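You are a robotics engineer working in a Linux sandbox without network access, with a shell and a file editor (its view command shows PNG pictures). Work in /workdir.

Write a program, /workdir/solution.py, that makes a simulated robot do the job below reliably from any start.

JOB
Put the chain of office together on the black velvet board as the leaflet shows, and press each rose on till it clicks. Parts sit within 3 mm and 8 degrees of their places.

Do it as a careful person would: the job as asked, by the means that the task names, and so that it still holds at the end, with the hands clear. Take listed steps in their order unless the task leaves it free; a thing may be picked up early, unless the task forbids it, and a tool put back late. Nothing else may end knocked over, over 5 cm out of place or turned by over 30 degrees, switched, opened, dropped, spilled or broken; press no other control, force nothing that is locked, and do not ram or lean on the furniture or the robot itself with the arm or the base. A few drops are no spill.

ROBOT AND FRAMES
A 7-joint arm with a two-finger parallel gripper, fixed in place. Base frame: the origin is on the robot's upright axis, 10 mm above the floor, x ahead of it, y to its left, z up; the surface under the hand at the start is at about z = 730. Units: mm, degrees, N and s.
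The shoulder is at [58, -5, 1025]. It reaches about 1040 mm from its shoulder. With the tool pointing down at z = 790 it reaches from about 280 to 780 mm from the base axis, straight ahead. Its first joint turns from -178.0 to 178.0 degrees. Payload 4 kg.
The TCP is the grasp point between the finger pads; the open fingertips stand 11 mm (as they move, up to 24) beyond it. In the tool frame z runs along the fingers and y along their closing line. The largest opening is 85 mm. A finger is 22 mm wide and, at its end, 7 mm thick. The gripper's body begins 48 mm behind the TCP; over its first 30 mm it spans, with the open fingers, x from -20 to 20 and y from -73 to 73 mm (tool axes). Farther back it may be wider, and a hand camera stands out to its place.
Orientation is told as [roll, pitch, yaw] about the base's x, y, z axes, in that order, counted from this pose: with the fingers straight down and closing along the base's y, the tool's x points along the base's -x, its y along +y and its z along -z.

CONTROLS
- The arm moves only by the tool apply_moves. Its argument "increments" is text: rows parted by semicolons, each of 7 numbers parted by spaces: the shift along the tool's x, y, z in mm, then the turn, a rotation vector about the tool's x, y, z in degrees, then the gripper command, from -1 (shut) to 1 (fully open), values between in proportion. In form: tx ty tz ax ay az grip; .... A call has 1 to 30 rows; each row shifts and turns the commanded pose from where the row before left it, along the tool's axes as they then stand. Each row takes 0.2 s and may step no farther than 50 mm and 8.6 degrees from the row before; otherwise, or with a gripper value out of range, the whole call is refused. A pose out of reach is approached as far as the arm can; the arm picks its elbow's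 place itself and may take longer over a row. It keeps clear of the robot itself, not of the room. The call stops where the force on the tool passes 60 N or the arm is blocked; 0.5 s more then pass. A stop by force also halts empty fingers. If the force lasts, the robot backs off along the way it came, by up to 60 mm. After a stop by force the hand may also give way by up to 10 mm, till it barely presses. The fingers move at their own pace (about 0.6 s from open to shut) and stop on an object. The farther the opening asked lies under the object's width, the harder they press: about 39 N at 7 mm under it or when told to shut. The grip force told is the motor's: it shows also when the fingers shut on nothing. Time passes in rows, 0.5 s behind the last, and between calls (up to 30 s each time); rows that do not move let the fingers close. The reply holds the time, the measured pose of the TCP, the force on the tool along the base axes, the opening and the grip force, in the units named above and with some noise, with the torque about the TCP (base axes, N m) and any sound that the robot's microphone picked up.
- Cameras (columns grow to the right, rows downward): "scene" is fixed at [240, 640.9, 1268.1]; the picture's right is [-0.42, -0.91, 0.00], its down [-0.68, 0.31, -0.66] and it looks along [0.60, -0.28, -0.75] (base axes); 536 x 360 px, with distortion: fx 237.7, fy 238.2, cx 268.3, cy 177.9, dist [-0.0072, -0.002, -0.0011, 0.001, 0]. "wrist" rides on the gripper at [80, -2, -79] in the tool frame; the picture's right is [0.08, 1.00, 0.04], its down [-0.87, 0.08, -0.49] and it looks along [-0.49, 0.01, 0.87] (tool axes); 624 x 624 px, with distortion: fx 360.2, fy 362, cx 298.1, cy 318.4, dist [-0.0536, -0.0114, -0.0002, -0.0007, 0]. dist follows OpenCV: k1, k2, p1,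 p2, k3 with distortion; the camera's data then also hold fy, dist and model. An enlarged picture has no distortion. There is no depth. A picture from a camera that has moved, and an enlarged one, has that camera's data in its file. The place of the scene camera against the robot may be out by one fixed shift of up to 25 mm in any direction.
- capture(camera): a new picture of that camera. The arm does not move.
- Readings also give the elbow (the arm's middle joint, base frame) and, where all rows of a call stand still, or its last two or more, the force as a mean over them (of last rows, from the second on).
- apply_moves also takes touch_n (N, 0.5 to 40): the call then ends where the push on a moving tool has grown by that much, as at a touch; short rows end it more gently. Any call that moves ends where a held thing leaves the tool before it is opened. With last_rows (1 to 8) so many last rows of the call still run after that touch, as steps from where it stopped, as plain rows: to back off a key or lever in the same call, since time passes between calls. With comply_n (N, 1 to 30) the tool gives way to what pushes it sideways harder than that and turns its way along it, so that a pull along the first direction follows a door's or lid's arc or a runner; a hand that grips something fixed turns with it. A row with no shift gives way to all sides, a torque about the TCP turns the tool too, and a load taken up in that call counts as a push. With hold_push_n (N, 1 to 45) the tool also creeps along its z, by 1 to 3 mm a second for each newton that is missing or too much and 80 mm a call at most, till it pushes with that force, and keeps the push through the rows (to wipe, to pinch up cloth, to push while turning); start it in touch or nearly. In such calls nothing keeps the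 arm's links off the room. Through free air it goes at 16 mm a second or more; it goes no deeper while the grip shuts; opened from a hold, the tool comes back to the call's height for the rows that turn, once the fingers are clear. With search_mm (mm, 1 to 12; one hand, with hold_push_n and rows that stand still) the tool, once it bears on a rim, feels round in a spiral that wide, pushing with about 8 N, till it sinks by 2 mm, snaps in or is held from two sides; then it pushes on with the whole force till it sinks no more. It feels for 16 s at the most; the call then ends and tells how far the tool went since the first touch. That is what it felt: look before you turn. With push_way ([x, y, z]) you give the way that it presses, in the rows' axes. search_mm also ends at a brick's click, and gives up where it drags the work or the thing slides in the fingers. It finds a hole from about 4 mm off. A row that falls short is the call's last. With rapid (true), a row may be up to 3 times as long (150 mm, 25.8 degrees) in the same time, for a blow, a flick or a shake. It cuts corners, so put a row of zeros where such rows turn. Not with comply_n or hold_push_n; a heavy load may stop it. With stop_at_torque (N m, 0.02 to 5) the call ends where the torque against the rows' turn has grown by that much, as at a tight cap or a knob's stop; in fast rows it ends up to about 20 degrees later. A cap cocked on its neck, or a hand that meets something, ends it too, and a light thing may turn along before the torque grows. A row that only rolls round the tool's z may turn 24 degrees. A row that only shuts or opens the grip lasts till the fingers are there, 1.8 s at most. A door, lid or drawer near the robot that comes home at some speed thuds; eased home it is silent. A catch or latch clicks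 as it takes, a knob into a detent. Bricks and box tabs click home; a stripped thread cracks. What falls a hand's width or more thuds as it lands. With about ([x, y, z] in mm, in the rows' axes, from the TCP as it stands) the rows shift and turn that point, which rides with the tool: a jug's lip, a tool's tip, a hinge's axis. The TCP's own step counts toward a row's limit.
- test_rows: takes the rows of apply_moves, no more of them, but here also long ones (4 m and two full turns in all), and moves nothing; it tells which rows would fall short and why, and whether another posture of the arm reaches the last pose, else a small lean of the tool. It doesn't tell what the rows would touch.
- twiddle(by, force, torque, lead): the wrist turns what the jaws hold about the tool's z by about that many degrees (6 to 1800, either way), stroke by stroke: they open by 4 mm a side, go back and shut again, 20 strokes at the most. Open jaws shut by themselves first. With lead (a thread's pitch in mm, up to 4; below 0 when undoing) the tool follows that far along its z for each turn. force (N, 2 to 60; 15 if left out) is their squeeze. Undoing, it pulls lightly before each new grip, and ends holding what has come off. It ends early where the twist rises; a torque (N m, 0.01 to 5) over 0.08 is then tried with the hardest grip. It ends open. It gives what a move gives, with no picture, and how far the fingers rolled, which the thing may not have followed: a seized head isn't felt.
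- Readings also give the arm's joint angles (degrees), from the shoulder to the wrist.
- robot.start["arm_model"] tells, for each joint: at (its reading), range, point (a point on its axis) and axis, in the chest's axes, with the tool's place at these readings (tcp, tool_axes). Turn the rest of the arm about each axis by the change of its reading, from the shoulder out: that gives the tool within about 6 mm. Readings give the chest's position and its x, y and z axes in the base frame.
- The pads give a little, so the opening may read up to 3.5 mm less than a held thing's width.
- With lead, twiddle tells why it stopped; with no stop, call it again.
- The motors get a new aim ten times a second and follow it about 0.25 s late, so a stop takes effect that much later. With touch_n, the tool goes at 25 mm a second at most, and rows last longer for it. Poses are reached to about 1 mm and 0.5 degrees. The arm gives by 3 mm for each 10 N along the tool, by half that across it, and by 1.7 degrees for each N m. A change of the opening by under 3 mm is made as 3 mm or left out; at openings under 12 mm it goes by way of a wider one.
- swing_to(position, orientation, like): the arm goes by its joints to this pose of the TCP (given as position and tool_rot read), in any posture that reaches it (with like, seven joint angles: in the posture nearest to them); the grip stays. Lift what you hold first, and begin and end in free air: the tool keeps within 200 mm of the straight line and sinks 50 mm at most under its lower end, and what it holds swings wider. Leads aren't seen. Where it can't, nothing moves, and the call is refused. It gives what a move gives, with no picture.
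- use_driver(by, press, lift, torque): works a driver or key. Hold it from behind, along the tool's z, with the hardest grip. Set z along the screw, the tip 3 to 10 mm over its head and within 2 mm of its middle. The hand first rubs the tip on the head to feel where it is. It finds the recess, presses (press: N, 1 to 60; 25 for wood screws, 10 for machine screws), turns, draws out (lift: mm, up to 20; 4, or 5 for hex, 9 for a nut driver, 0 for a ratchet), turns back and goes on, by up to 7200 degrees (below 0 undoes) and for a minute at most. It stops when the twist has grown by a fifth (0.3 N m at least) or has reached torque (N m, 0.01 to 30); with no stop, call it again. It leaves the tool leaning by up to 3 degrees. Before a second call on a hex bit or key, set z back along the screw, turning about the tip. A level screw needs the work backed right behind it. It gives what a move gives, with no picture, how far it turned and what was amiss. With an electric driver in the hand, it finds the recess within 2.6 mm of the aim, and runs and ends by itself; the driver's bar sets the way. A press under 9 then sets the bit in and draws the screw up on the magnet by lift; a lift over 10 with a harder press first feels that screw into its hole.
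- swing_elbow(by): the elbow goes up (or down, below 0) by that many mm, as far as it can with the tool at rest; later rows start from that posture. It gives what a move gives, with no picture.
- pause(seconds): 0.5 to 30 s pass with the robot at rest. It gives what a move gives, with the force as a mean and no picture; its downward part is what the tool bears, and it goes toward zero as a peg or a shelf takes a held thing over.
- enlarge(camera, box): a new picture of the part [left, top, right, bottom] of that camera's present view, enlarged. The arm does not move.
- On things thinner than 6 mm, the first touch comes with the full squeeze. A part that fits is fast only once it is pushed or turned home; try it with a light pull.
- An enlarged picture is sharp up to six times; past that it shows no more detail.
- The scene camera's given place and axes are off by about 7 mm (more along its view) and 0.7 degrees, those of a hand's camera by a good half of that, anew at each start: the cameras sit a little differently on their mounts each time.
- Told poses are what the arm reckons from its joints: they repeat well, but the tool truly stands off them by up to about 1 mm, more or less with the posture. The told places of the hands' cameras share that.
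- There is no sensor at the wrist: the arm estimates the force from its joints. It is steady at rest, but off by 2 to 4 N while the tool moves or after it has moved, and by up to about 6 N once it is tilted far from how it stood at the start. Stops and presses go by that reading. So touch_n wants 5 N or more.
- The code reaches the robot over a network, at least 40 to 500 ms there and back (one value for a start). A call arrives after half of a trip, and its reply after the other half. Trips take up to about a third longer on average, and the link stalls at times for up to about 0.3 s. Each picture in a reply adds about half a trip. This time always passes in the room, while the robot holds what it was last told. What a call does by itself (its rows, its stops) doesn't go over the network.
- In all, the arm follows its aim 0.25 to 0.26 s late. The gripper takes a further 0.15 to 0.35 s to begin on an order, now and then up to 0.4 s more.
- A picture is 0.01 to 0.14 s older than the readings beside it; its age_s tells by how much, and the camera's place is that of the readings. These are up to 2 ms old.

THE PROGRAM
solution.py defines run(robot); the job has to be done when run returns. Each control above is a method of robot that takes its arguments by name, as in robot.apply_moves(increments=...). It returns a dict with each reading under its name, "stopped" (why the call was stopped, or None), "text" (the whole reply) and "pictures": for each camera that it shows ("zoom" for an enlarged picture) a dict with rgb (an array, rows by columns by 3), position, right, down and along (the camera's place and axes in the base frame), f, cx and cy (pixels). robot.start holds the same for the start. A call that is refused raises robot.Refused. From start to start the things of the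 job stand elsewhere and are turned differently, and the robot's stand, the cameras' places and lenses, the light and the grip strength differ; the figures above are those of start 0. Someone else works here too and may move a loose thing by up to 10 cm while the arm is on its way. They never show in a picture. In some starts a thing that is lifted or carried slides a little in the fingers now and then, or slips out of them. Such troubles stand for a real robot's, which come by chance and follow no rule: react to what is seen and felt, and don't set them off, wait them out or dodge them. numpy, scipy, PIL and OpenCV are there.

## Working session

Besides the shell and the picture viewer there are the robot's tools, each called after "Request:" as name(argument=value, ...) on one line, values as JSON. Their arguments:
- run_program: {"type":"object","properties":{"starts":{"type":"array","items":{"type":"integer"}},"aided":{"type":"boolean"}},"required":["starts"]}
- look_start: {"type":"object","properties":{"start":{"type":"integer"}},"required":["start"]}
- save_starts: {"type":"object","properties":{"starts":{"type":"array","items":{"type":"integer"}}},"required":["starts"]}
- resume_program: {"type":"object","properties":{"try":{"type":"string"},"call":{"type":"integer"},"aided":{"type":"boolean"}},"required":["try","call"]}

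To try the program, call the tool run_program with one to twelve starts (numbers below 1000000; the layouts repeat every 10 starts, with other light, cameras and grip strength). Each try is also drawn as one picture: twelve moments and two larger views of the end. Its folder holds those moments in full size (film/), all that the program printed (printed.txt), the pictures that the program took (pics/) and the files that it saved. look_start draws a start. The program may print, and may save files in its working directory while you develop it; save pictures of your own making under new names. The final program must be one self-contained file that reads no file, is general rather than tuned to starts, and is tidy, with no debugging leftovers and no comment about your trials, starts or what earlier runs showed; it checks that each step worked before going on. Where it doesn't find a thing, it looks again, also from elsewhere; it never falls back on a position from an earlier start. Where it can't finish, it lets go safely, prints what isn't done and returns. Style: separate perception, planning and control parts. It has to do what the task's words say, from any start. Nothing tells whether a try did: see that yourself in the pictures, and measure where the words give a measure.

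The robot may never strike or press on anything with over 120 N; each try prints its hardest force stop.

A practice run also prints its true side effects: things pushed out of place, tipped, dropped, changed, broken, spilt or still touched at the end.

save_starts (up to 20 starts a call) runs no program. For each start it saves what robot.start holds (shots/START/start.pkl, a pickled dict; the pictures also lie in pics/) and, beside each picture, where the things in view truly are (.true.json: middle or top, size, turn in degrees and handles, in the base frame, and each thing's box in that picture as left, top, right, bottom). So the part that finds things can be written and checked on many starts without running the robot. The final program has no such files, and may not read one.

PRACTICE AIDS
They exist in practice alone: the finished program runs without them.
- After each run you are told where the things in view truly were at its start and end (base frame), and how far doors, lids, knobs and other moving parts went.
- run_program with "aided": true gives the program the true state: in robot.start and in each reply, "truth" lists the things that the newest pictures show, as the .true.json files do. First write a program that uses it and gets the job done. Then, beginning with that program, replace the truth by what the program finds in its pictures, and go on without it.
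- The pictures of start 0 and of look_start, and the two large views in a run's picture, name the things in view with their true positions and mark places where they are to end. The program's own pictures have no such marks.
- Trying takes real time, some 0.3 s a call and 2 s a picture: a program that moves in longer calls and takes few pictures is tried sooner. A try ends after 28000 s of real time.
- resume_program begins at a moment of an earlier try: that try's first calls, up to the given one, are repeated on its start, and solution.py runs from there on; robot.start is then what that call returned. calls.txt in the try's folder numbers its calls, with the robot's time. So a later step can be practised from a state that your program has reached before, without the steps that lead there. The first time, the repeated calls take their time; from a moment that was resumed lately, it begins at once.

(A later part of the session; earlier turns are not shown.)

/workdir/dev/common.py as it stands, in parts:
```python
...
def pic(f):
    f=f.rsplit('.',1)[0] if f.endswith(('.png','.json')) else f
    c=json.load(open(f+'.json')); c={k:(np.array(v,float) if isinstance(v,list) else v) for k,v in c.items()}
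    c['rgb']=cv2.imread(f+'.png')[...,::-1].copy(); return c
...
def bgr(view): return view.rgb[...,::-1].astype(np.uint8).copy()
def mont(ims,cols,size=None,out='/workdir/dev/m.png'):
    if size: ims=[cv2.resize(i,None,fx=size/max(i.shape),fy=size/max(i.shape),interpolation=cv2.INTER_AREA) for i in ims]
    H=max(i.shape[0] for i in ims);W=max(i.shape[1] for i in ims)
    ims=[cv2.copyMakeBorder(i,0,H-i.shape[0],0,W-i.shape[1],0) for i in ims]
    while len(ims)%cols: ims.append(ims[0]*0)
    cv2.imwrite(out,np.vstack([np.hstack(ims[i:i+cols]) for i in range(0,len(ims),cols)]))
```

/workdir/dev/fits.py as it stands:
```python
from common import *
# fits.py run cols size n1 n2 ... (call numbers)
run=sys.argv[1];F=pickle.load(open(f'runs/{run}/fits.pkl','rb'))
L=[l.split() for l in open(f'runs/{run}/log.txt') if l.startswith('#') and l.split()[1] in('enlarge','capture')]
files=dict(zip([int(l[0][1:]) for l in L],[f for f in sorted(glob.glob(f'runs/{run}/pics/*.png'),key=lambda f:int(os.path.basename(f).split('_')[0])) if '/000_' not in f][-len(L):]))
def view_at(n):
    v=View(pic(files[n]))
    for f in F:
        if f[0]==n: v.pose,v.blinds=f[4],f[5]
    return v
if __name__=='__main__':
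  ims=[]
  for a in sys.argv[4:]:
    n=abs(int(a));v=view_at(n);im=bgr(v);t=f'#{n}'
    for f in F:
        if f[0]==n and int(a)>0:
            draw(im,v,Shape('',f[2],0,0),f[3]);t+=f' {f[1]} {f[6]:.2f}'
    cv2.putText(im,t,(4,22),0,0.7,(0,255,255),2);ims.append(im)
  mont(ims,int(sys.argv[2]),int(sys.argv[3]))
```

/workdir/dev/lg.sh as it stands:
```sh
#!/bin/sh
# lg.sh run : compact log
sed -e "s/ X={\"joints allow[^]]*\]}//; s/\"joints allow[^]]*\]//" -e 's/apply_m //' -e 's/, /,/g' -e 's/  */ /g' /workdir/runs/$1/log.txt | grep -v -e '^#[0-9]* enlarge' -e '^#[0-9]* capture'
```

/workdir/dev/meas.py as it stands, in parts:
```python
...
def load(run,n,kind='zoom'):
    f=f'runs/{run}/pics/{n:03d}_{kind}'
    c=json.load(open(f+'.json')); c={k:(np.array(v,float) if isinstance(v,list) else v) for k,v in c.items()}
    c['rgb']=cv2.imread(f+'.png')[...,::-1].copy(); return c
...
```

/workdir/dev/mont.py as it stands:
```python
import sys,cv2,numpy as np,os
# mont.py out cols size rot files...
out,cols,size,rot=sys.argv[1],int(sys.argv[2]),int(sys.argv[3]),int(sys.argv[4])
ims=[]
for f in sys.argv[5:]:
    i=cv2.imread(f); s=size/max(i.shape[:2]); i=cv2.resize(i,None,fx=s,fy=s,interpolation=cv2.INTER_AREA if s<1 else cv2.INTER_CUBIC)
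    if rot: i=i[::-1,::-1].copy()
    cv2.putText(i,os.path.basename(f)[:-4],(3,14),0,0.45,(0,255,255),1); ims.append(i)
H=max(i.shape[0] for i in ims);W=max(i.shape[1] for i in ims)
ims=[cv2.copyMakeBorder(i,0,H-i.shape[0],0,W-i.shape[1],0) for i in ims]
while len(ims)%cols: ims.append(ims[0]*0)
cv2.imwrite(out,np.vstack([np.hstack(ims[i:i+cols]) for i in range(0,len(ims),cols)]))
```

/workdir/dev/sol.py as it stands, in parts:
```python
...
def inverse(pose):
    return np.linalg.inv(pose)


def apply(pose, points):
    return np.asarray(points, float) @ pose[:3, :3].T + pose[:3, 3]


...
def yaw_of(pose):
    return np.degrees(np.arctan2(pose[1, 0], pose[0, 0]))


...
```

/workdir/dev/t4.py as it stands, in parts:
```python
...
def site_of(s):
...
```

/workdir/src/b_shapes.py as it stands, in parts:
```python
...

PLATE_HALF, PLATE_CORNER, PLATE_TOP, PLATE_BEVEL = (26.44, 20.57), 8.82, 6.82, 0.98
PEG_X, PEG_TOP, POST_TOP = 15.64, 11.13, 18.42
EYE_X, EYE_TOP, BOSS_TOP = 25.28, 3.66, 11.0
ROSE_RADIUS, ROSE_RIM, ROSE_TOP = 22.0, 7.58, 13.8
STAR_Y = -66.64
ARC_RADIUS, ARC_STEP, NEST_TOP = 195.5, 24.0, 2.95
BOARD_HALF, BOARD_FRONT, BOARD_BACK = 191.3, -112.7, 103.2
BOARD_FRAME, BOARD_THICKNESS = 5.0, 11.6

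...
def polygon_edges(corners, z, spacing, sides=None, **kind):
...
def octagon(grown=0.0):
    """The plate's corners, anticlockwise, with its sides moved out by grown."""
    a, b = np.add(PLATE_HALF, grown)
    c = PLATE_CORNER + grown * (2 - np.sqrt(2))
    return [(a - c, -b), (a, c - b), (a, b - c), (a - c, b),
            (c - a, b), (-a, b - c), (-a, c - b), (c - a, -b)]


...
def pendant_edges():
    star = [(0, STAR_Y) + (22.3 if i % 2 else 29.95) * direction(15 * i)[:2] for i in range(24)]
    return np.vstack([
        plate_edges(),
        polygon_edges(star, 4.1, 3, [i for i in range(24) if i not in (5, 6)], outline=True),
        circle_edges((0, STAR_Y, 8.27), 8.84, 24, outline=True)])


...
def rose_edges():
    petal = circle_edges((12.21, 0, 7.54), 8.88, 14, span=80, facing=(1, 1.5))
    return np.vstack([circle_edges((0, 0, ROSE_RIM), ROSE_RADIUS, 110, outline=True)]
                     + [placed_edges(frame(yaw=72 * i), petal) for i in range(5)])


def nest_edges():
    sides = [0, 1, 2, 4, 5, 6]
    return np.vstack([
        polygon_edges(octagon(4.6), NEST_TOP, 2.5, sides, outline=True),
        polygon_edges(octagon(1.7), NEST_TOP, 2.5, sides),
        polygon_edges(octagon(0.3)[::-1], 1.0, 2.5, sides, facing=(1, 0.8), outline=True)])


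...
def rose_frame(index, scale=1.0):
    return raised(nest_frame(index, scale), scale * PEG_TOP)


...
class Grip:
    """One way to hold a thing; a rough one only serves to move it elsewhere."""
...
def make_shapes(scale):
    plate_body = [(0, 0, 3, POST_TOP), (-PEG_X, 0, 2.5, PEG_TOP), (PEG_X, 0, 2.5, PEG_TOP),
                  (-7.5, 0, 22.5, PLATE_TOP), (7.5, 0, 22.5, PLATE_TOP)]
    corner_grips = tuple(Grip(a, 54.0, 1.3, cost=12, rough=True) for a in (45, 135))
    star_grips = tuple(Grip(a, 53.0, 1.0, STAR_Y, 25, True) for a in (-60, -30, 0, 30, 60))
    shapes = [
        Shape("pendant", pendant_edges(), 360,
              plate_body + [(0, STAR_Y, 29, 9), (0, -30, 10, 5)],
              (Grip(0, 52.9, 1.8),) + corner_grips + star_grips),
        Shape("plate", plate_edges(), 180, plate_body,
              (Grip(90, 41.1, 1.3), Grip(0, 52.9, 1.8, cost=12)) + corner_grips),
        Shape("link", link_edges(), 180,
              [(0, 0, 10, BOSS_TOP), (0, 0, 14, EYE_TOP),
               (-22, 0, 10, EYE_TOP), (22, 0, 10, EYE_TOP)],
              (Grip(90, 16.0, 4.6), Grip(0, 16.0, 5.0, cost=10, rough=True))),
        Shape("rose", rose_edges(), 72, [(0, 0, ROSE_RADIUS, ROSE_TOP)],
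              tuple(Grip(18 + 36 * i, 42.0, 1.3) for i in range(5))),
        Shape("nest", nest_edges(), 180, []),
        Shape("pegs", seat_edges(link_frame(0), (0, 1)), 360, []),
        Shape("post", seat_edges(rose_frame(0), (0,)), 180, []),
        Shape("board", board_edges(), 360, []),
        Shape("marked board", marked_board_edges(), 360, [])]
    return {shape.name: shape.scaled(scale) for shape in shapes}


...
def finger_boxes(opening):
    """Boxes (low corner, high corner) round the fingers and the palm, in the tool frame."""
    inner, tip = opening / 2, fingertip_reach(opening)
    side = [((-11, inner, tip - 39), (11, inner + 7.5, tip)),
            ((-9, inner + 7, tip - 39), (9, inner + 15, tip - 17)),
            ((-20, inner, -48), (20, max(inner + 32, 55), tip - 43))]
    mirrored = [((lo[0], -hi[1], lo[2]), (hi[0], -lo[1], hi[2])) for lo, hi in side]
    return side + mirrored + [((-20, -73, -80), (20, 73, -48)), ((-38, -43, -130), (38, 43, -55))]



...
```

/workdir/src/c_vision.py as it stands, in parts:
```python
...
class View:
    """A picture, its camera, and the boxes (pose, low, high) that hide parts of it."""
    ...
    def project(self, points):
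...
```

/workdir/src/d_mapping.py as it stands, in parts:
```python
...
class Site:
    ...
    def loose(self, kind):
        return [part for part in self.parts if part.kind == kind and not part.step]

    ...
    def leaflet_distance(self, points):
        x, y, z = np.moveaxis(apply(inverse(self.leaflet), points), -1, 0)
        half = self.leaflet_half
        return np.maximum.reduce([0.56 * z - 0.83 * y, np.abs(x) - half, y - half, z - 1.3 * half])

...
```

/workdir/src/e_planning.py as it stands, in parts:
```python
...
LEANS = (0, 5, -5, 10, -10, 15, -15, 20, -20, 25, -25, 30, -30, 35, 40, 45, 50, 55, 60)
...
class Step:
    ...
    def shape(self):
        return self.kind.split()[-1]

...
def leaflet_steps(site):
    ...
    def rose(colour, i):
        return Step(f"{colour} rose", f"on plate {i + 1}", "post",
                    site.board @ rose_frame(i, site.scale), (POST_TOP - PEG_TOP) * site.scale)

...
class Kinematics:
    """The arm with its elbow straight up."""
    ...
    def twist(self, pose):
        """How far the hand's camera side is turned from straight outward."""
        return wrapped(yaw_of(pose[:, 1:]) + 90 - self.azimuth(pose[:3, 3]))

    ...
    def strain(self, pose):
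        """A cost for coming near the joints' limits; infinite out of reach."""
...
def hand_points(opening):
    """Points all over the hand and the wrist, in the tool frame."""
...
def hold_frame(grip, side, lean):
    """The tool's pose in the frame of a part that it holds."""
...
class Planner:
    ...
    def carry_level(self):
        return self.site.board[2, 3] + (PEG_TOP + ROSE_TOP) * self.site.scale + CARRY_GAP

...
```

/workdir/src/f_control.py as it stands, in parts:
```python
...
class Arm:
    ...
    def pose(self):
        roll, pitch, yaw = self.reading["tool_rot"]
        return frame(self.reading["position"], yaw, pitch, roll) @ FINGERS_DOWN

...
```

```bash
cd /workdir && dev/lg.sh 010_start0 | sed -n '/PLAN red rose on plate 1/,/PLAN red rose on plate 3/p' | sed 's/q=\[[^]]*\]//' | cut -c1-260; dev/lg.sh 010_start0 | grep -e ' down' -e pressed -e click -e 'left the' -e calib -e SITE -e END -e leaning| sed 's/q=\[[^]]*\]//' | cut -c1-240; python dev/fits.py 010_start0 1 800 -364
```

```text
 PLAN red rose on plate 1 cost=0 final=True from=[ 359. -293. 731.] across=54 cy=0 lean=0 twist=-7->7 (0.4s)
#244 n=14 d=[225.5 372.8 10.2] g=52.7 -> t=404.4 p=[358.3,-293.7,798.9] r=[-0.2,-0.4,128.1] F=[-1.2,2.2,-2.2] w=53.3/0.1 
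 locate rose s=0.99 [ 356.99 -293.78 730.56] yaw=-15.4 d= [-1.72 -0.34 -0.37 -0.04 -0.02 0.33]
#246 n=2 d=[-0.6 1.2 28.9] g=52.7 -> t=405.6 p=[357.0,-294.0,769.5] r=[0.2,0.2,129.0] F=[0.0,1.6,-0.2] w=53.3/0.1 
#247 n=6 d=[-0.2 -0.2 15.5] g=52.7 {'touch_n': 7.0} -> t=407.4 p=[358.1,-293.8,754.0] r=[0.2,0.2,128.5] F=[-1.1,1.6,1.4] w=53.3/0.0 
#248 n=1 d=[0. 0. 0.] g=0.0 -> t=409.0 p=[358.1,-293.9,754.4] r=[0.2,0.2,128.5] F=[-1.0,1.6,1.1] w=41.6/38.5 
#249 n=4 d=[ -0.7 0.9 -44.8] g=0.0 -> t=410.4 p=[356.6,-294.3,799.6] r=[-0.3,0.1,128.5] F=[-1.4,2.7,-2.0] w=41.6/38.8 
#250 n=22 d=[ 66.5 -611.5 2. ] g=0.0 -> t=415.3 p=[498.2,384.0,797.8] r=[0.0,-0.3,-135.5] F=[-1.2,1.1,-2.8] w=41.6/38.3 
 locate rose s=0.90 [498.12 383.19 774.01] yaw=80.7 d= [ 0.09 0.33 0.32 -0.22 -0.01 0.12]
 locate post s=0.85 [555.36 373.73 754.21] yaw=-135.6 d= [ 0.96 0.42 1.24 0.01 -0.01 0.06]
#252 n=3 d=[34.1 46.8 -1.6] g=0.0 -> t=416.8 p=[555.0,374.6,799.8] r=[-0.1,0.6,-136.0] F=[-1.3,1.6,-0.7] w=41.6/38.5 
#253 n=2 d=[-0. 0.3 11.9] g=0.0 -> t=417.8 p=[555.4,374.3,788.2] r=[0.2,0.2,-135.5] F=[0.4,2.6,0.3] w=41.6/38.3 
 locate rose s=0.92 [555.43 373.67 764.4 ] yaw=80.6 d= [ 0.05 0.01 0.06 0.14 -0.06 -0.12]
#255 n=12 d=[-0. -0.3 16.6] g=0.0 {'touch_n': 7.0} -> t=420.6 p=[555.1,374.2,778.4] r=[0.1,0.3,-135.7] F=[-2.3,1.8,-1.0] w=41.6/38.2  STOP=row 10: TOUCH X={'heard': 'snap'}
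#256 n=5 d=[ 0.3 -0.1 6.8] g=0.0 {'touch_n': 7.0} -> t=421.9 p=[555.1,374.3,778.4] r=[0.1,0.3,-135.7] F=[-2.8,1.4,-0.9] w=41.6/39.0  STOP=row 4: TOUCH
 down [-0.16 -0.18 1.82 0.06 -0.07 0.06] in hand [-0.77 -0.15 -0.07 0.2 0.11 0.14]
#257 n=6 d=[0. 0. 0.] g=0.0 {'hold_push_n': 12} -> t=423.7 p=[555.2,374.3,778.3] r=[0.1,0.3,-135.7] F=[-6.8,-1.7,12.4] w=41.6/38.5 
 pressed [-0.06 -0.18 1.72 0.06 -0.07 0.06]
#258 n=6 d=[0. 0. 0.] g=0.0 {'hold_push_n': 20} -> t=425.6 p=[555.2,374.3,778.1] r=[0.1,0.4,-135.7] F=[-9.8,-4.0,19.6] w=41.6/38.9 
 pressed [-0.06 -0.18 1.52 0.13 -0.15 0.06]
#259 n=6 d=[0. 0. 0.] g=0.0 {'hold_push_n': 28} -> t=427.4 p=[556.5,375.5,773.6] r=[0.2,0.8,-135.7] F=[-8.2,-4.4,24.5] w=41.6/38.7 
 pressed [ 1.24 1.02 -2.98 0.34 -0.5 0.06]
#260 n=6 d=[0. 0. 0.] g=0.0 {'hold_push_n': 36} -> t=429.1 p=[558.2,377.2,764.9] r=[0.1,1.1,-135.7] F=[-8.9,-5.3,34.0] w=41.2/36.8 
 pressed [ 2.94 2.72 -11.68 0.62 -0.65 0.06]
#261 n=6 d=[0. 0. 0.] g=0.0 {'hold_push_n': 44} -> t=430.9 p=[558.2,377.3,764.9] r=[0.1,1.0,-135.7] F=[-11.7,-9.0,42.8] w=41.2/37.2 
 pressed [ 2.94 2.82 -11.68 0.55 -0.57 0.06]
#262 n=4 d=[ 0.2 0. -11.9] g=0.0 -> t=432.2 p=[558.2,377.2,764.9] r=[0.1,1.0,-135.7] F=[-7.1,-3.1,25.9] w=41.2/37.4 
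#263 n=1 d=[0. 0. 0.] g=47.2 -> t=433.8 p=[558.5,377.7,764.0] r=[0.1,1.1,-135.7] F=[-0.6,1.1,-0.1] w=47.2/0.2 
#264 n=4 d=[ 0.7 0.1 -35.9] g=47.2 -> t=435.1 p=[556.1,375.4,783.7] r=[0.0,0.2,-135.7] F=[-1.4,2.5,-2.0] w=47.2/0.2 
#265 n=2 d=[-14.3 -20.5 -10. ] g=47.2 -> t=436.1 p=[531.4,379.9,792.6] r=[0.1,0.2,-135.7] F=[-0.9,2.4,-1.8] w=47.2/0.0 
 locate rose s=0.98 [555.31 373.73 754.82] yaw=-135.7 d= [ 0.91 0.42 1.85 -0.03 -0.13 -0.04]
 PLAN red rose on plate 3 cost=0 final=True from=[ 378. -177. 731.] across=18 cy=0 lean=0 twist=123->65 (0.2s)
 calib [-3.3 -0.03 -1.72 -0.31 -0.07 -0.2 ] [496.1 226.65 741.96] -87.682 0.992 felt None
 calib [-3.29 -0.06 -1.68 -0.32 -0.07 -0.2 ] [496.09 226.65 741.92] -87.682 0.992 felt 741.919
 SITE 14 ['lin','lin','lin','lin','pen','pla','pla','pla','pla','red','red','red','whi','whi'] leaflet [ 21.94 160.79] -3.000 220.327 table [592. 292.] bulky [[792.0,756.0,64.0,790.0]]
#65 n=21 d=[-97.2 37.6 0.6] g=0.0 -> t=147.4 p=[412.7,325.4,798.1] r=[0.0,0.3,-74.9] F=[0.6,1.8,-0.8] w=41.6/0.0  STOP=row 8: the held thing left the tool
 down [-0.32 -0.18 2.79 -0.06 -0.11 -0. ] in hand [ 0.52 -0.18 0.8 0.21 0.14 -0.62]
 down [ 0.08 0.2 1.23 -0. 0.06 0.06] in hand [-0.47 0.58 1.33 0.06 0.25 0.03]
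 down [0.36 0.21 1.15 0.03 0.05 0.24] in hand [ 0.29 -0.6 0.23 -0.25 -0.51 0.08]
 down [ 0.66 0.42 1.13 -0.21 0.17 0.07] in hand [-0.27 0.55 0.89 0.05 0.19 0.09]
 down [ 0.7 0.21 1.04 0.27 -0.15 0.14] in hand [-0.57 0.52 -0.94 1.8 -0.07 0.13]
 down [ 0.67 0.44 1.95 -0.11 -0.07 -0.06] in hand [-0.69 -0.53 0.73 0.18 0.05 0.14]
 down [ 0.73 0.7 1.78 0.1 -0.13 0.12] in hand [ 0.09 0.53 0.66 -0.08 0.02 0.05]
#202 n=17 d=[-383.2 -271.3 0.2] g=0.0 -> t=343.7 p=[602.8,-140.8,805.1] r=[0.3,0.2,165.9] F=[1.3,0.6,-1.8] w=0.0/28.4  STOP=row 5: the held thing left the tool
 down [ 0.37 0.08 1.72 0.04 -0.12 0.3 ] in hand [ 0.41 -0.45 0.3 0.43 0.01 0.07]
 down [-0.17 0.39 1.68 -0.16 0.01 -0.21] in hand [ 0.18 -0.51 0.56 0.09 -0.32 0.09]
 down [-0.16 -0.18 1.82 0.06 -0.07 0.06] in hand [-0.77 -0.15 -0.07 0.2 0.11 0.14]
 pressed [-0.06 -0.18 1.72 0.06 -0.07 0.06]
 pressed [-0.06 -0.18 1.52 0.13 -0.15 0.06]
 pressed [ 1.24 1.02 -2.98 0.34 -0.5 0.06]
 pressed [ 2.94 2.72 -11.68 0.62 -0.65 0.06]
 pressed [ 2.94 2.82 -11.68 0.55 -0.57 0.06]
 down [ 0.06 -0.03 1.86 0.03 -0.06 -0.02] in hand [ 0.31 0.83 -2.43 -0.3 0.05 0.41]
 pressed [ 0.16 -0.03 1.86 0.03 -0.06 0.08]
 pressed [ 0.36 0.07 1.76 0.13 -0.06 0.08]
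 pressed [ 0.46 0.57 -4.14 0.23 -0.15 0.08]
 pressed [ 0.56 1.27 -9.14 0.23 -0.15 0.18]
 pressed [ 0.56 1.27 -9.34 0.23 -0.05 0.18]
 down [-0.02 -0.37 1.86 -0.05 0.21 0.1 ] in hand [-0.7 0.33 -0.13 -0.18 0.02 0.03]
 pressed [ 0.18 -0.27 1.76 0.12 -0.06 0. ]
 pressed [ 0.28 -0.27 1.66 0.12 -0.06 0. ]
 pressed [ 0.78 -0.47 -1.84 0.13 -0.2 0. ]
 pressed [ 1.48 -0.97 -7.04 0.13 -0.2 -0.1 ]
 pressed [ 1.78 -1.37 -11.74 -0.15 -0.22 -0.2 ]
 down [-0. -0.2 1.79 -0.03 0.01 -0.25] in hand [ 0.54 0.32 0.31 0.12 -0.49 0.09]
 pressed [ 0.4 -0.1 1.69 -0.07 -0.09 -0.25]
 pressed [ 0.6 -0.1 1.59 0.02 -0.12 -0.25]
 pressed [ 0.9 0.9 -2.21 0.23 -0.42 -0.25]
 pressed [ 1.6 2.7 -11.51 0.21 -0.74 -0.15]
 pressed [ 1.7 2.7 -11.61 0.12 -0.7 -0.15]
 down [-0.59 -0.39 1.82 -0.13 0.04 -0.02] in hand [-0.31 -0.85 0.74 -0.28 0.22 -0.15]
 pressed [-0.29 -0.29 1.62 -0.04 -0.14 -0.02]
 pressed [-0.09 -0.29 1.62 -0.04 -0.14 -0.12]
 pressed [ 0.31 -0.29 -0.68 -0.04 -0.14 -0.12]
 pressed [ 0.31 -0.39 -6.48 0. -0.23 -0.22]
 pressed [ 0.51 -0.39 -10.98 -0.27 0.09 -0.22]
 END real 613.537
```

View /workdir/dev/m.png

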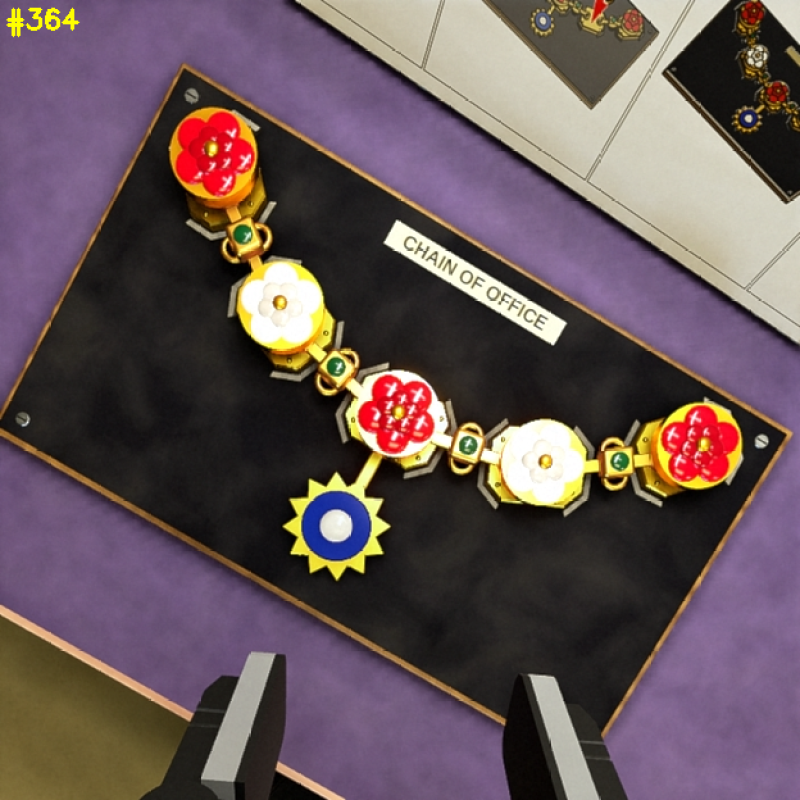

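```bash
cd /workdir && dev/lg.sh 010_start0 | grep -e heard | sed 's/q=\[[^]]*\]//' | cut -c1-200; dev/lg.sh 010_start0 | sed -n '/^#63 /,/^#82 /p' | sed 's/q=\[[^]]*\]//' | cut -c1-200; grep -c -e enlarge -e capture runs/010_start0/log.txt; cat > dev/t5.py <<'EOF'
from fits import *
# height of fitted static parts against camera height
import collections
S=pickle.load(open(f'runs/{run}/site.pkl','rb'));bz=S[0][2,3]
D=collections.defaultdict(list)
for n,name,e,p,vp,bl,sc in F:
    if sc>0.5: D[name].append((round(p[2,3]-bz,2),round(vp[2,3]-p[2,3])))
for k,v in D.items(): print(k,' '.join(f'{a}@{b}' for a,b in sorted(v) if a<14))
EOF
python dev/t5.py 010_start0
```

```text
#255 n=12 d=[-0. -0.3 16.6] g=0.0 {'touch_n': 7.0} -> t=420.6 p=[555.1,374.2,778.4] r=[0.1,0.3,-135.7] F=[-2.3,1.8,-1.0] w=41.6/38.2  STOP=row 10: TOUCH X={'heard': 'snap'}
#278 n=11 d=[-0.3 -0.1 15.9] g=0.0 {'touch_n': 7.0} -> t=454.8 p=[495.9,226.2,780.9] r=[0.1,0.4,-88.1] F=[-0.2,1.0,-1.6] w=41.6/38.4  STOP=row 10: TOUCH X={'heard': 'snap'}
#303 n=12 d=[-0.3 -0.4 17.2] g=0.0 {'touch_n': 7.0} -> t=489.8 p=[566.2,84.7,778.5] r=[0.2,-0.3,140.0] F=[1.2,1.8,0.3] w=41.6/38.5  STOP=row 11: TOUCH X={'heard': 'snap'}
#326 n=11 d=[-0. 0.4 16.4] g=0.0 {'touch_n': 7.0} -> t=523.6 p=[509.9,306.7,778.0] r=[-0.6,0.0,-111.5] F=[-2.9,0.5,-1.2] w=41.6/38.4  STOP=row 10: TOUCH X={'heard': 'snap'}
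#351 n=12 d=[-0.7 -0.6 16.7] g=0.0 {'touch_n': 7.0} -> t=558.0 p=[515.0,149.2,777.6] r=[-0.3,-0.4,116.6] F=[0.2,-1.4,0.4] w=41.6/38.5  STOP=row 10: TOUCH X={'heard': 'snap'}
#63 n=1 d=[0. 0. 0.] g=0.0 -> t=144.2 p=[397.8,374.5,764.5] r=[0.2,-0.2,-17.8] F=[0.2,1.1,-1.1] w=52.4/38.6 
#64 n=3 d=[ 0.6 0.8 -33.4] g=0.0 -> t=145.3 p=[398.0,375.9,798.3] r=[-0.2,-0.1,-17.8] F=[-1.2,1.0,-1.3] w=52.4/38.6 
#65 n=21 d=[-97.2 37.6 0.6] g=0.0 -> t=147.4 p=[412.7,325.4,798.1] r=[0.0,0.3,-74.9] F=[0.6,1.8,-0.8] w=41.6/0.0  STOP=row 8: the held thing left the tool
 SETBACK the arm was stopped on its way
#66 n=3 d=[27. 12.3 0.3] g=0.0 -> t=149.1 p=[414.4,354.8,797.8] r=[-0.3,0.0,-57.8] F=[-1.3,1.9,0.5] w=0.0/27.4 
#67 n=13 d=[ 0. 0.2 38.3] g=0.0 {'touch_n': 7.0} -> t=151.5 p=[414.5,354.9,778.1] r=[-0.4,0.0,-57.8] F=[-0.8,1.0,1.5] w=0.0/28.9  STOP=row 9: TOUCH
#68 n=7 d=[-0. -0. 18.6] g=0.0 {'touch_n': 7.0} -> t=152.6 p=[414.6,354.9,778.1] r=[-0.3,0.0,-57.8] F=[-0.5,0.7,1.1] w=0.0/28.6  STOP=row 3: TOUCH
#69 n=1 d=[0. 0. 0.] g=6.0 -> t=154.2 p=[414.2,355.7,778.5] r=[-0.3,0.0,-57.8] F=[-0.6,0.9,0.4] w=5.6/0.0 
#70 n=3 d=[ 0. -0.1 -21.4] g=6.0 -> t=155.4 p=[414.1,355.1,799.6] r=[-0.3,0.0,-57.9] F=[-1.4,-0.3,-0.5] w=5.6/0.0 
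#71 n=12 d=[ -32.4 -39.7 -130.2] g=6.0 -> t=158.3 p=[368.4,305.5,924.3] r=[-0.1,15.3,-134.9] F=[0.9,1.7,-1.5] w=5.6/0.0 
 detect [('plate',402,524,731,0.9),('plate',397,340,731,0.69)]
 detect [('pendant',397,341,743,0.79),('plate',402,517,741,0.73)]
 PLAN pendant in nest 3 cost=0 final=True from=[397. 341. 743.] across=0 cy=0 lean=0 twist=94->-25 (0.2s)
#73 n=14 d=[ 13.7 25.5 130.3] g=63.5 -> t=170.7 p=[398.3,340.5,797.6] r=[-0.1,-0.3,-39.8] F=[-0.7,-0.2,0.4] w=63.5/0.1 
 locate pendant s=0.88 [397.5 341.52 743.07] yaw=49.8 d= [0.04 0.28 0.26 0.18 0.15 0.04]
#75 n=1 d=[ 1.4 0.3 17.5] g=63.5 -> t=171.7 p=[398.0,341.7,780.0] r=[-0.1,0.1,-40.5] F=[-0.8,0.9,1.3] w=63.5/0.1 
#76 n=6 d=[ 0.2 -0.4 15.9] g=63.5 {'touch_n': 7.0} -> t=173.5 p=[397.2,341.7,764.1] r=[-0.1,0.2,-40.0] F=[-0.6,2.0,0.2] w=63.5/0.0 
#77 n=1 d=[0. 0. 0.] g=0.0 -> t=175.1 p=[397.4,342.0,764.4] r=[0.2,0.3,-39.9] F=[-0.5,1.2,-0.4] w=52.7/39.0 
#78 n=3 d=[ -0.3 -0.2 -33.5] g=0.0 -> t=176.3 p=[396.8,341.4,798.1] r=[-0.2,-0.2,-40.4] F=[-0.8,1.2,-2.7] w=52.7/39.1 
#79 n=18 d=[-70.7 55.5 0.4] g=0.0 -> t=180.4 p=[442.1,235.2,797.6] r=[0.0,0.2,-177.8] F=[0.2,1.7,-0.5] w=52.7/38.2 
 locate pendant s=0.70 [442.28 234.72 776.01] yaw=-88.4 d= [ 0.36 -0.86 1.02 -0.2 -0.56 -0.38]
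 locate nest s=0.98 [496.18 226.7 741.58] yaw=-87.7 d= [ 0.09 0.05 -0.34 0. -0.01 -0.04]
#81 n=3 d=[53.9 10.3 0.5] g=0.0 -> t=182.2 p=[496.8,226.7,797.4] r=[-0.2,0.0,-177.2] F=[-1.1,-0.3,-1.4] w=52.7/39.2 
#82 n=3 d=[-0.3 -0.4 27.1] g=0.0 -> t=183.3 p=[496.2,227.1,770.3] r=[0.0,-0.7,-176.6] F=[-2.3,0.3,-2.7] w=52.7/38.6 
84
marked board -0.09@167 0.25@167 0.43@260 0.78@169 1.04@259 3.39@299 6.79@436
pendant -9.89@172 1.0@147 1.09@135 1.15@135 6.88@101
nest -0.76@158 -0.36@124 -0.36@138 -0.34@137 -0.27@145
plate -10.71@148 -10.68@135 -10.64@156 -10.55@165 0.9@168 1.0@132 1.2@153 1.44@147 6.09@126 6.57@90 6.66@103 6.98@111
link -11.1@155 -10.95@154 -10.81@157 -10.73@154 -10.7@152 8.42@141 8.44@141 8.5@140 8.89@140 13.73@109
pegs 7.67@135 7.79@136 8.01@136 8.34@134
rose -11.5@151 -11.36@149 -11.34@150 -11.29@149 -11.05@149 12.58@121 12.69@124 12.69@125 12.9@119 12.94@127
post 11.82@127 12.14@126 12.21@128 12.27@125 12.29@124
```

```bash
cd /workdir && python - <<'EOF'
p='src/b_shapes.py';s=open(p).read()
for a,b in [("8.82, 6.82, 0.98","8.82, 7.85, 0.98"),("15.64, 11.13, 18.42","15.64, 12.15, 19.45"),("25.28, 3.66, 11.0","25.28, 4.4, 11.8"),
 ("ROSE_RADIUS, ROSE_RIM, ROSE_TOP = 22.0, 7.58, 13.8","ROSE_RADIUS, ROSE_RIM, ROSE_TOP, ROSE_SEAT = 22.0, 7.9, 14.1, 12.65"),("24.0, 2.95","24.0, 2.7"),("5.0, 11.6","5.0, 11.8"),
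 ("polygon_edges(star, 4.1,","polygon_edges(star, 5.1,"),("STAR_Y, 8.27)","STAR_Y, 9.3)"),(", 3.4)",", 4.15)"),("10.43","11.17"),("(12.21, 0, 7.54)","(12.21, 0, ROSE_RIM)"),
 ("octagon(0.3)[::-1], 1.0","octagon(0.3)[::-1], 0.75"),("scale * PEG_TOP)","scale * ROSE_SEAT)"),("(0, STAR_Y, 29, 9)","(0, STAR_Y, 29, 10)"),
 ("Grip(0, 52.9, 1.8","Grip(0, 52.9, 2.6"),("Grip(90, 41.1, 1.3)","Grip(90, 41.1, 1.5)"),("54.0, 1.3","54.0, 1.5"),("42.0, 1.3","42.0, 1.5"),("Grip(90, 16.0, 4.6), Grip(0, 16.0, 5.0,","Grip(90, 16.0, 5.0), Grip(0, 16.0, 5.4,"),
 ("    return side + mirrored + [((-20, -73, -80), (20, 73, -48)), ((-38, -43, -130), (38, 43, -55))]",
  "    palm = 64 + 9 * opening / 85\n    return side + mirrored + [((-20, -palm, -95), (20, palm, -48)),\n                              ((-38, -43, -130), (38, 43, -55))]"),
 ("max(inner + 32, 55)","max(inner + 32, 50)")]:
    assert a in s,a
    s=s.replace(a,b)
open(p,'w').write(s)
p='src/e_planning.py';s=open(p).read()
s=s.replace("(PEG_TOP + ROSE_TOP)","(ROSE_SEAT + ROSE_TOP)").replace("(POST_TOP - PEG_TOP)","(POST_TOP - ROSE_SEAT)")
open(p,'w').write(s)
EOF
cat > dev/t6.py <<'EOF'
from t4 import *
for s,k in((9,'link'),(5,'pendant'),(8,'link')):
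    st,site=site_of(s);pl=Planner(Kinematics(st),site);L=inverse(site.leaflet)
    p=min(site.loose(k),key=lambda p:site.leaflet_distance(p.pose[:3,3]))
    print(s,k,'in leaflet frame',(L@p.pose)[:2,3],yaw_of(L@p.pose),'half',site.leaflet_half,'shoulder',apply(L,pl.kinematics.shoulder))
    o=[]
    for g,side,lean in itertools.product(p.shape.grips,(90,-90),LEANS):
        t=p.pose@hold_frame(g,side,lean);st_=pl.kinematics.strain(t)
        if st_<1e9:
            P=hand_points(round(g.width+11));d=site.leaflet_distance(apply(t,P));o.append((round(d.min()),g.across,round(g.centre_y),side,lean,round(st_),round(pl.kinematics.twist(t)),P[d.argmin()].round().tolist()))
    for x in sorted(o)[::-1][:5]:print('  ',x)
EOF
python dev/t6.py; python dev/mont.py dev/m.png 3 520 1 runs/007_start9/pics/00[37]_wrist.png runs/007_start5/pics/010_wrist.png
```

```text
9 link in leaflet frame [297.83 152.05] 167.0 half 226.318306329449 shoulder [ 227.84 -681.69  278.9 ]
   (-6, 0, 0, -90, 20, 21, -8, [-20.0, -67.0, -95.0])
   (-8, 0, 0, -90, 25, 1, -8, [-20.0, -67.0, -95.0])
   (-9, 0, 0, -90, 30, 0, -8, [-20.0, -67.0, -95.0])
   (-11, 0, 0, -90, 35, 0, -8, [-20.0, -67.0, -95.0])
   (-12, 0, 0, -90, 40, 0, -8, [-20.0, -67.0, -95.0])
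5 pendant in leaflet frame [-289.64   27.28] -160.00000000000003 half 219.14578709080197 shoulder [ 205.42 -669.48  283.8 ]
   (6, 0, -74, -90, 40, 24, -14, [-20.0, 71.0, -72.0])
   (5, 0, -74, -90, 45, 6, -14, [-20.0, 71.0, -72.0])
   (4, 0, 0, -90, 55, 0, -16, [-20.0, 67.0, -27.0])
   (3, 0, 0, 90, -25, 33, 165, [0.0, -67.0, -27.0])
   (3, 0, 0, -90, 60, 0, -16, [-20.0, 67.0, -27.0])
8 link in leaflet frame [273.82 118.63] 151.5 half 208.19460457531446 shoulder [ 240.85 -660.44  290.9 ]
   (47, 90, 0, -90, 60, 5, 65, [11.0, -20.0, 24.0])
   (45, 90, 0, -90, 55, 4, 65, [11.0, -20.0, 24.0])
   (44, 90, 0, -90, 50, 4, 65, [11.0, -20.0, 24.0])
   (39, 90, 0, 90, -30, 15, -116, [-20.0, 50.0, -19.0])
   (37, 90, 0, 90, -25, 22, -116, [-20.0, 50.0, -19.0])
```

View /workdir/dev/m.png

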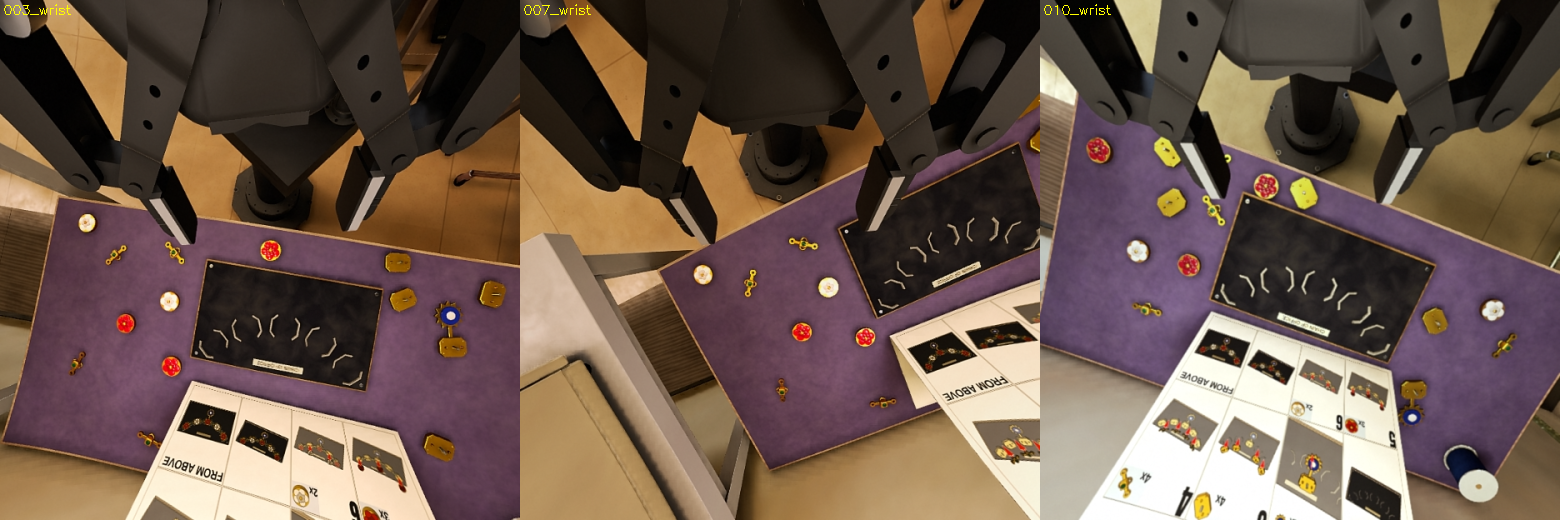

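```bash
cd /workdir && cat > dev/t7.py <<'EOF'
from t4 import *
ims=[]
for s,f in((10,'shots/10/pics/000_scene'),(9,'runs/007_start9/pics/007_wrist'),(3,'runs/007_start3/pics/010_wrist')):
    st,site=site_of(s);v=View(pic(f));im=cv2.resize(bgr(v),None,fx=2,fy=2,interpolation=cv2.INTER_CUBIC);h=site.leaflet_half;k=h/218
    px=lambda P:(2*v.project(apply(site.leaflet,P))+.5).round().astype(np.int32)
    for sl,col in((0.36,(255,0,0)),(0.52,(0,255,0)),(0.70,(0,0,255))):
        P=np.array([[-h,0,0],[-h,275*k*sl,275*k],[h,275*k*sl,275*k],[h,0,0]]);P=np.vstack([np.linspace(a,b,10) for a,b in zip(P,P[1:])])
        cv2.polylines(im,[px(P)],False,col,1,cv2.LINE_AA)
    for x in(-h,h):cv2.circle(im,tuple(px([x,199*k,0]).tolist()),4,(0,255,255),1)
    c=px([0,80,120]);x0=int(np.clip(c[0]-330,0,im.shape[1]-660));y0=int(np.clip(c[1]-330,0,im.shape[0]-660))
    ims.append(im[y0:y0+660,x0:x0+660])
mont(ims,3,520)
EOF
python dev/t7.py
```

```text
(no output)
```

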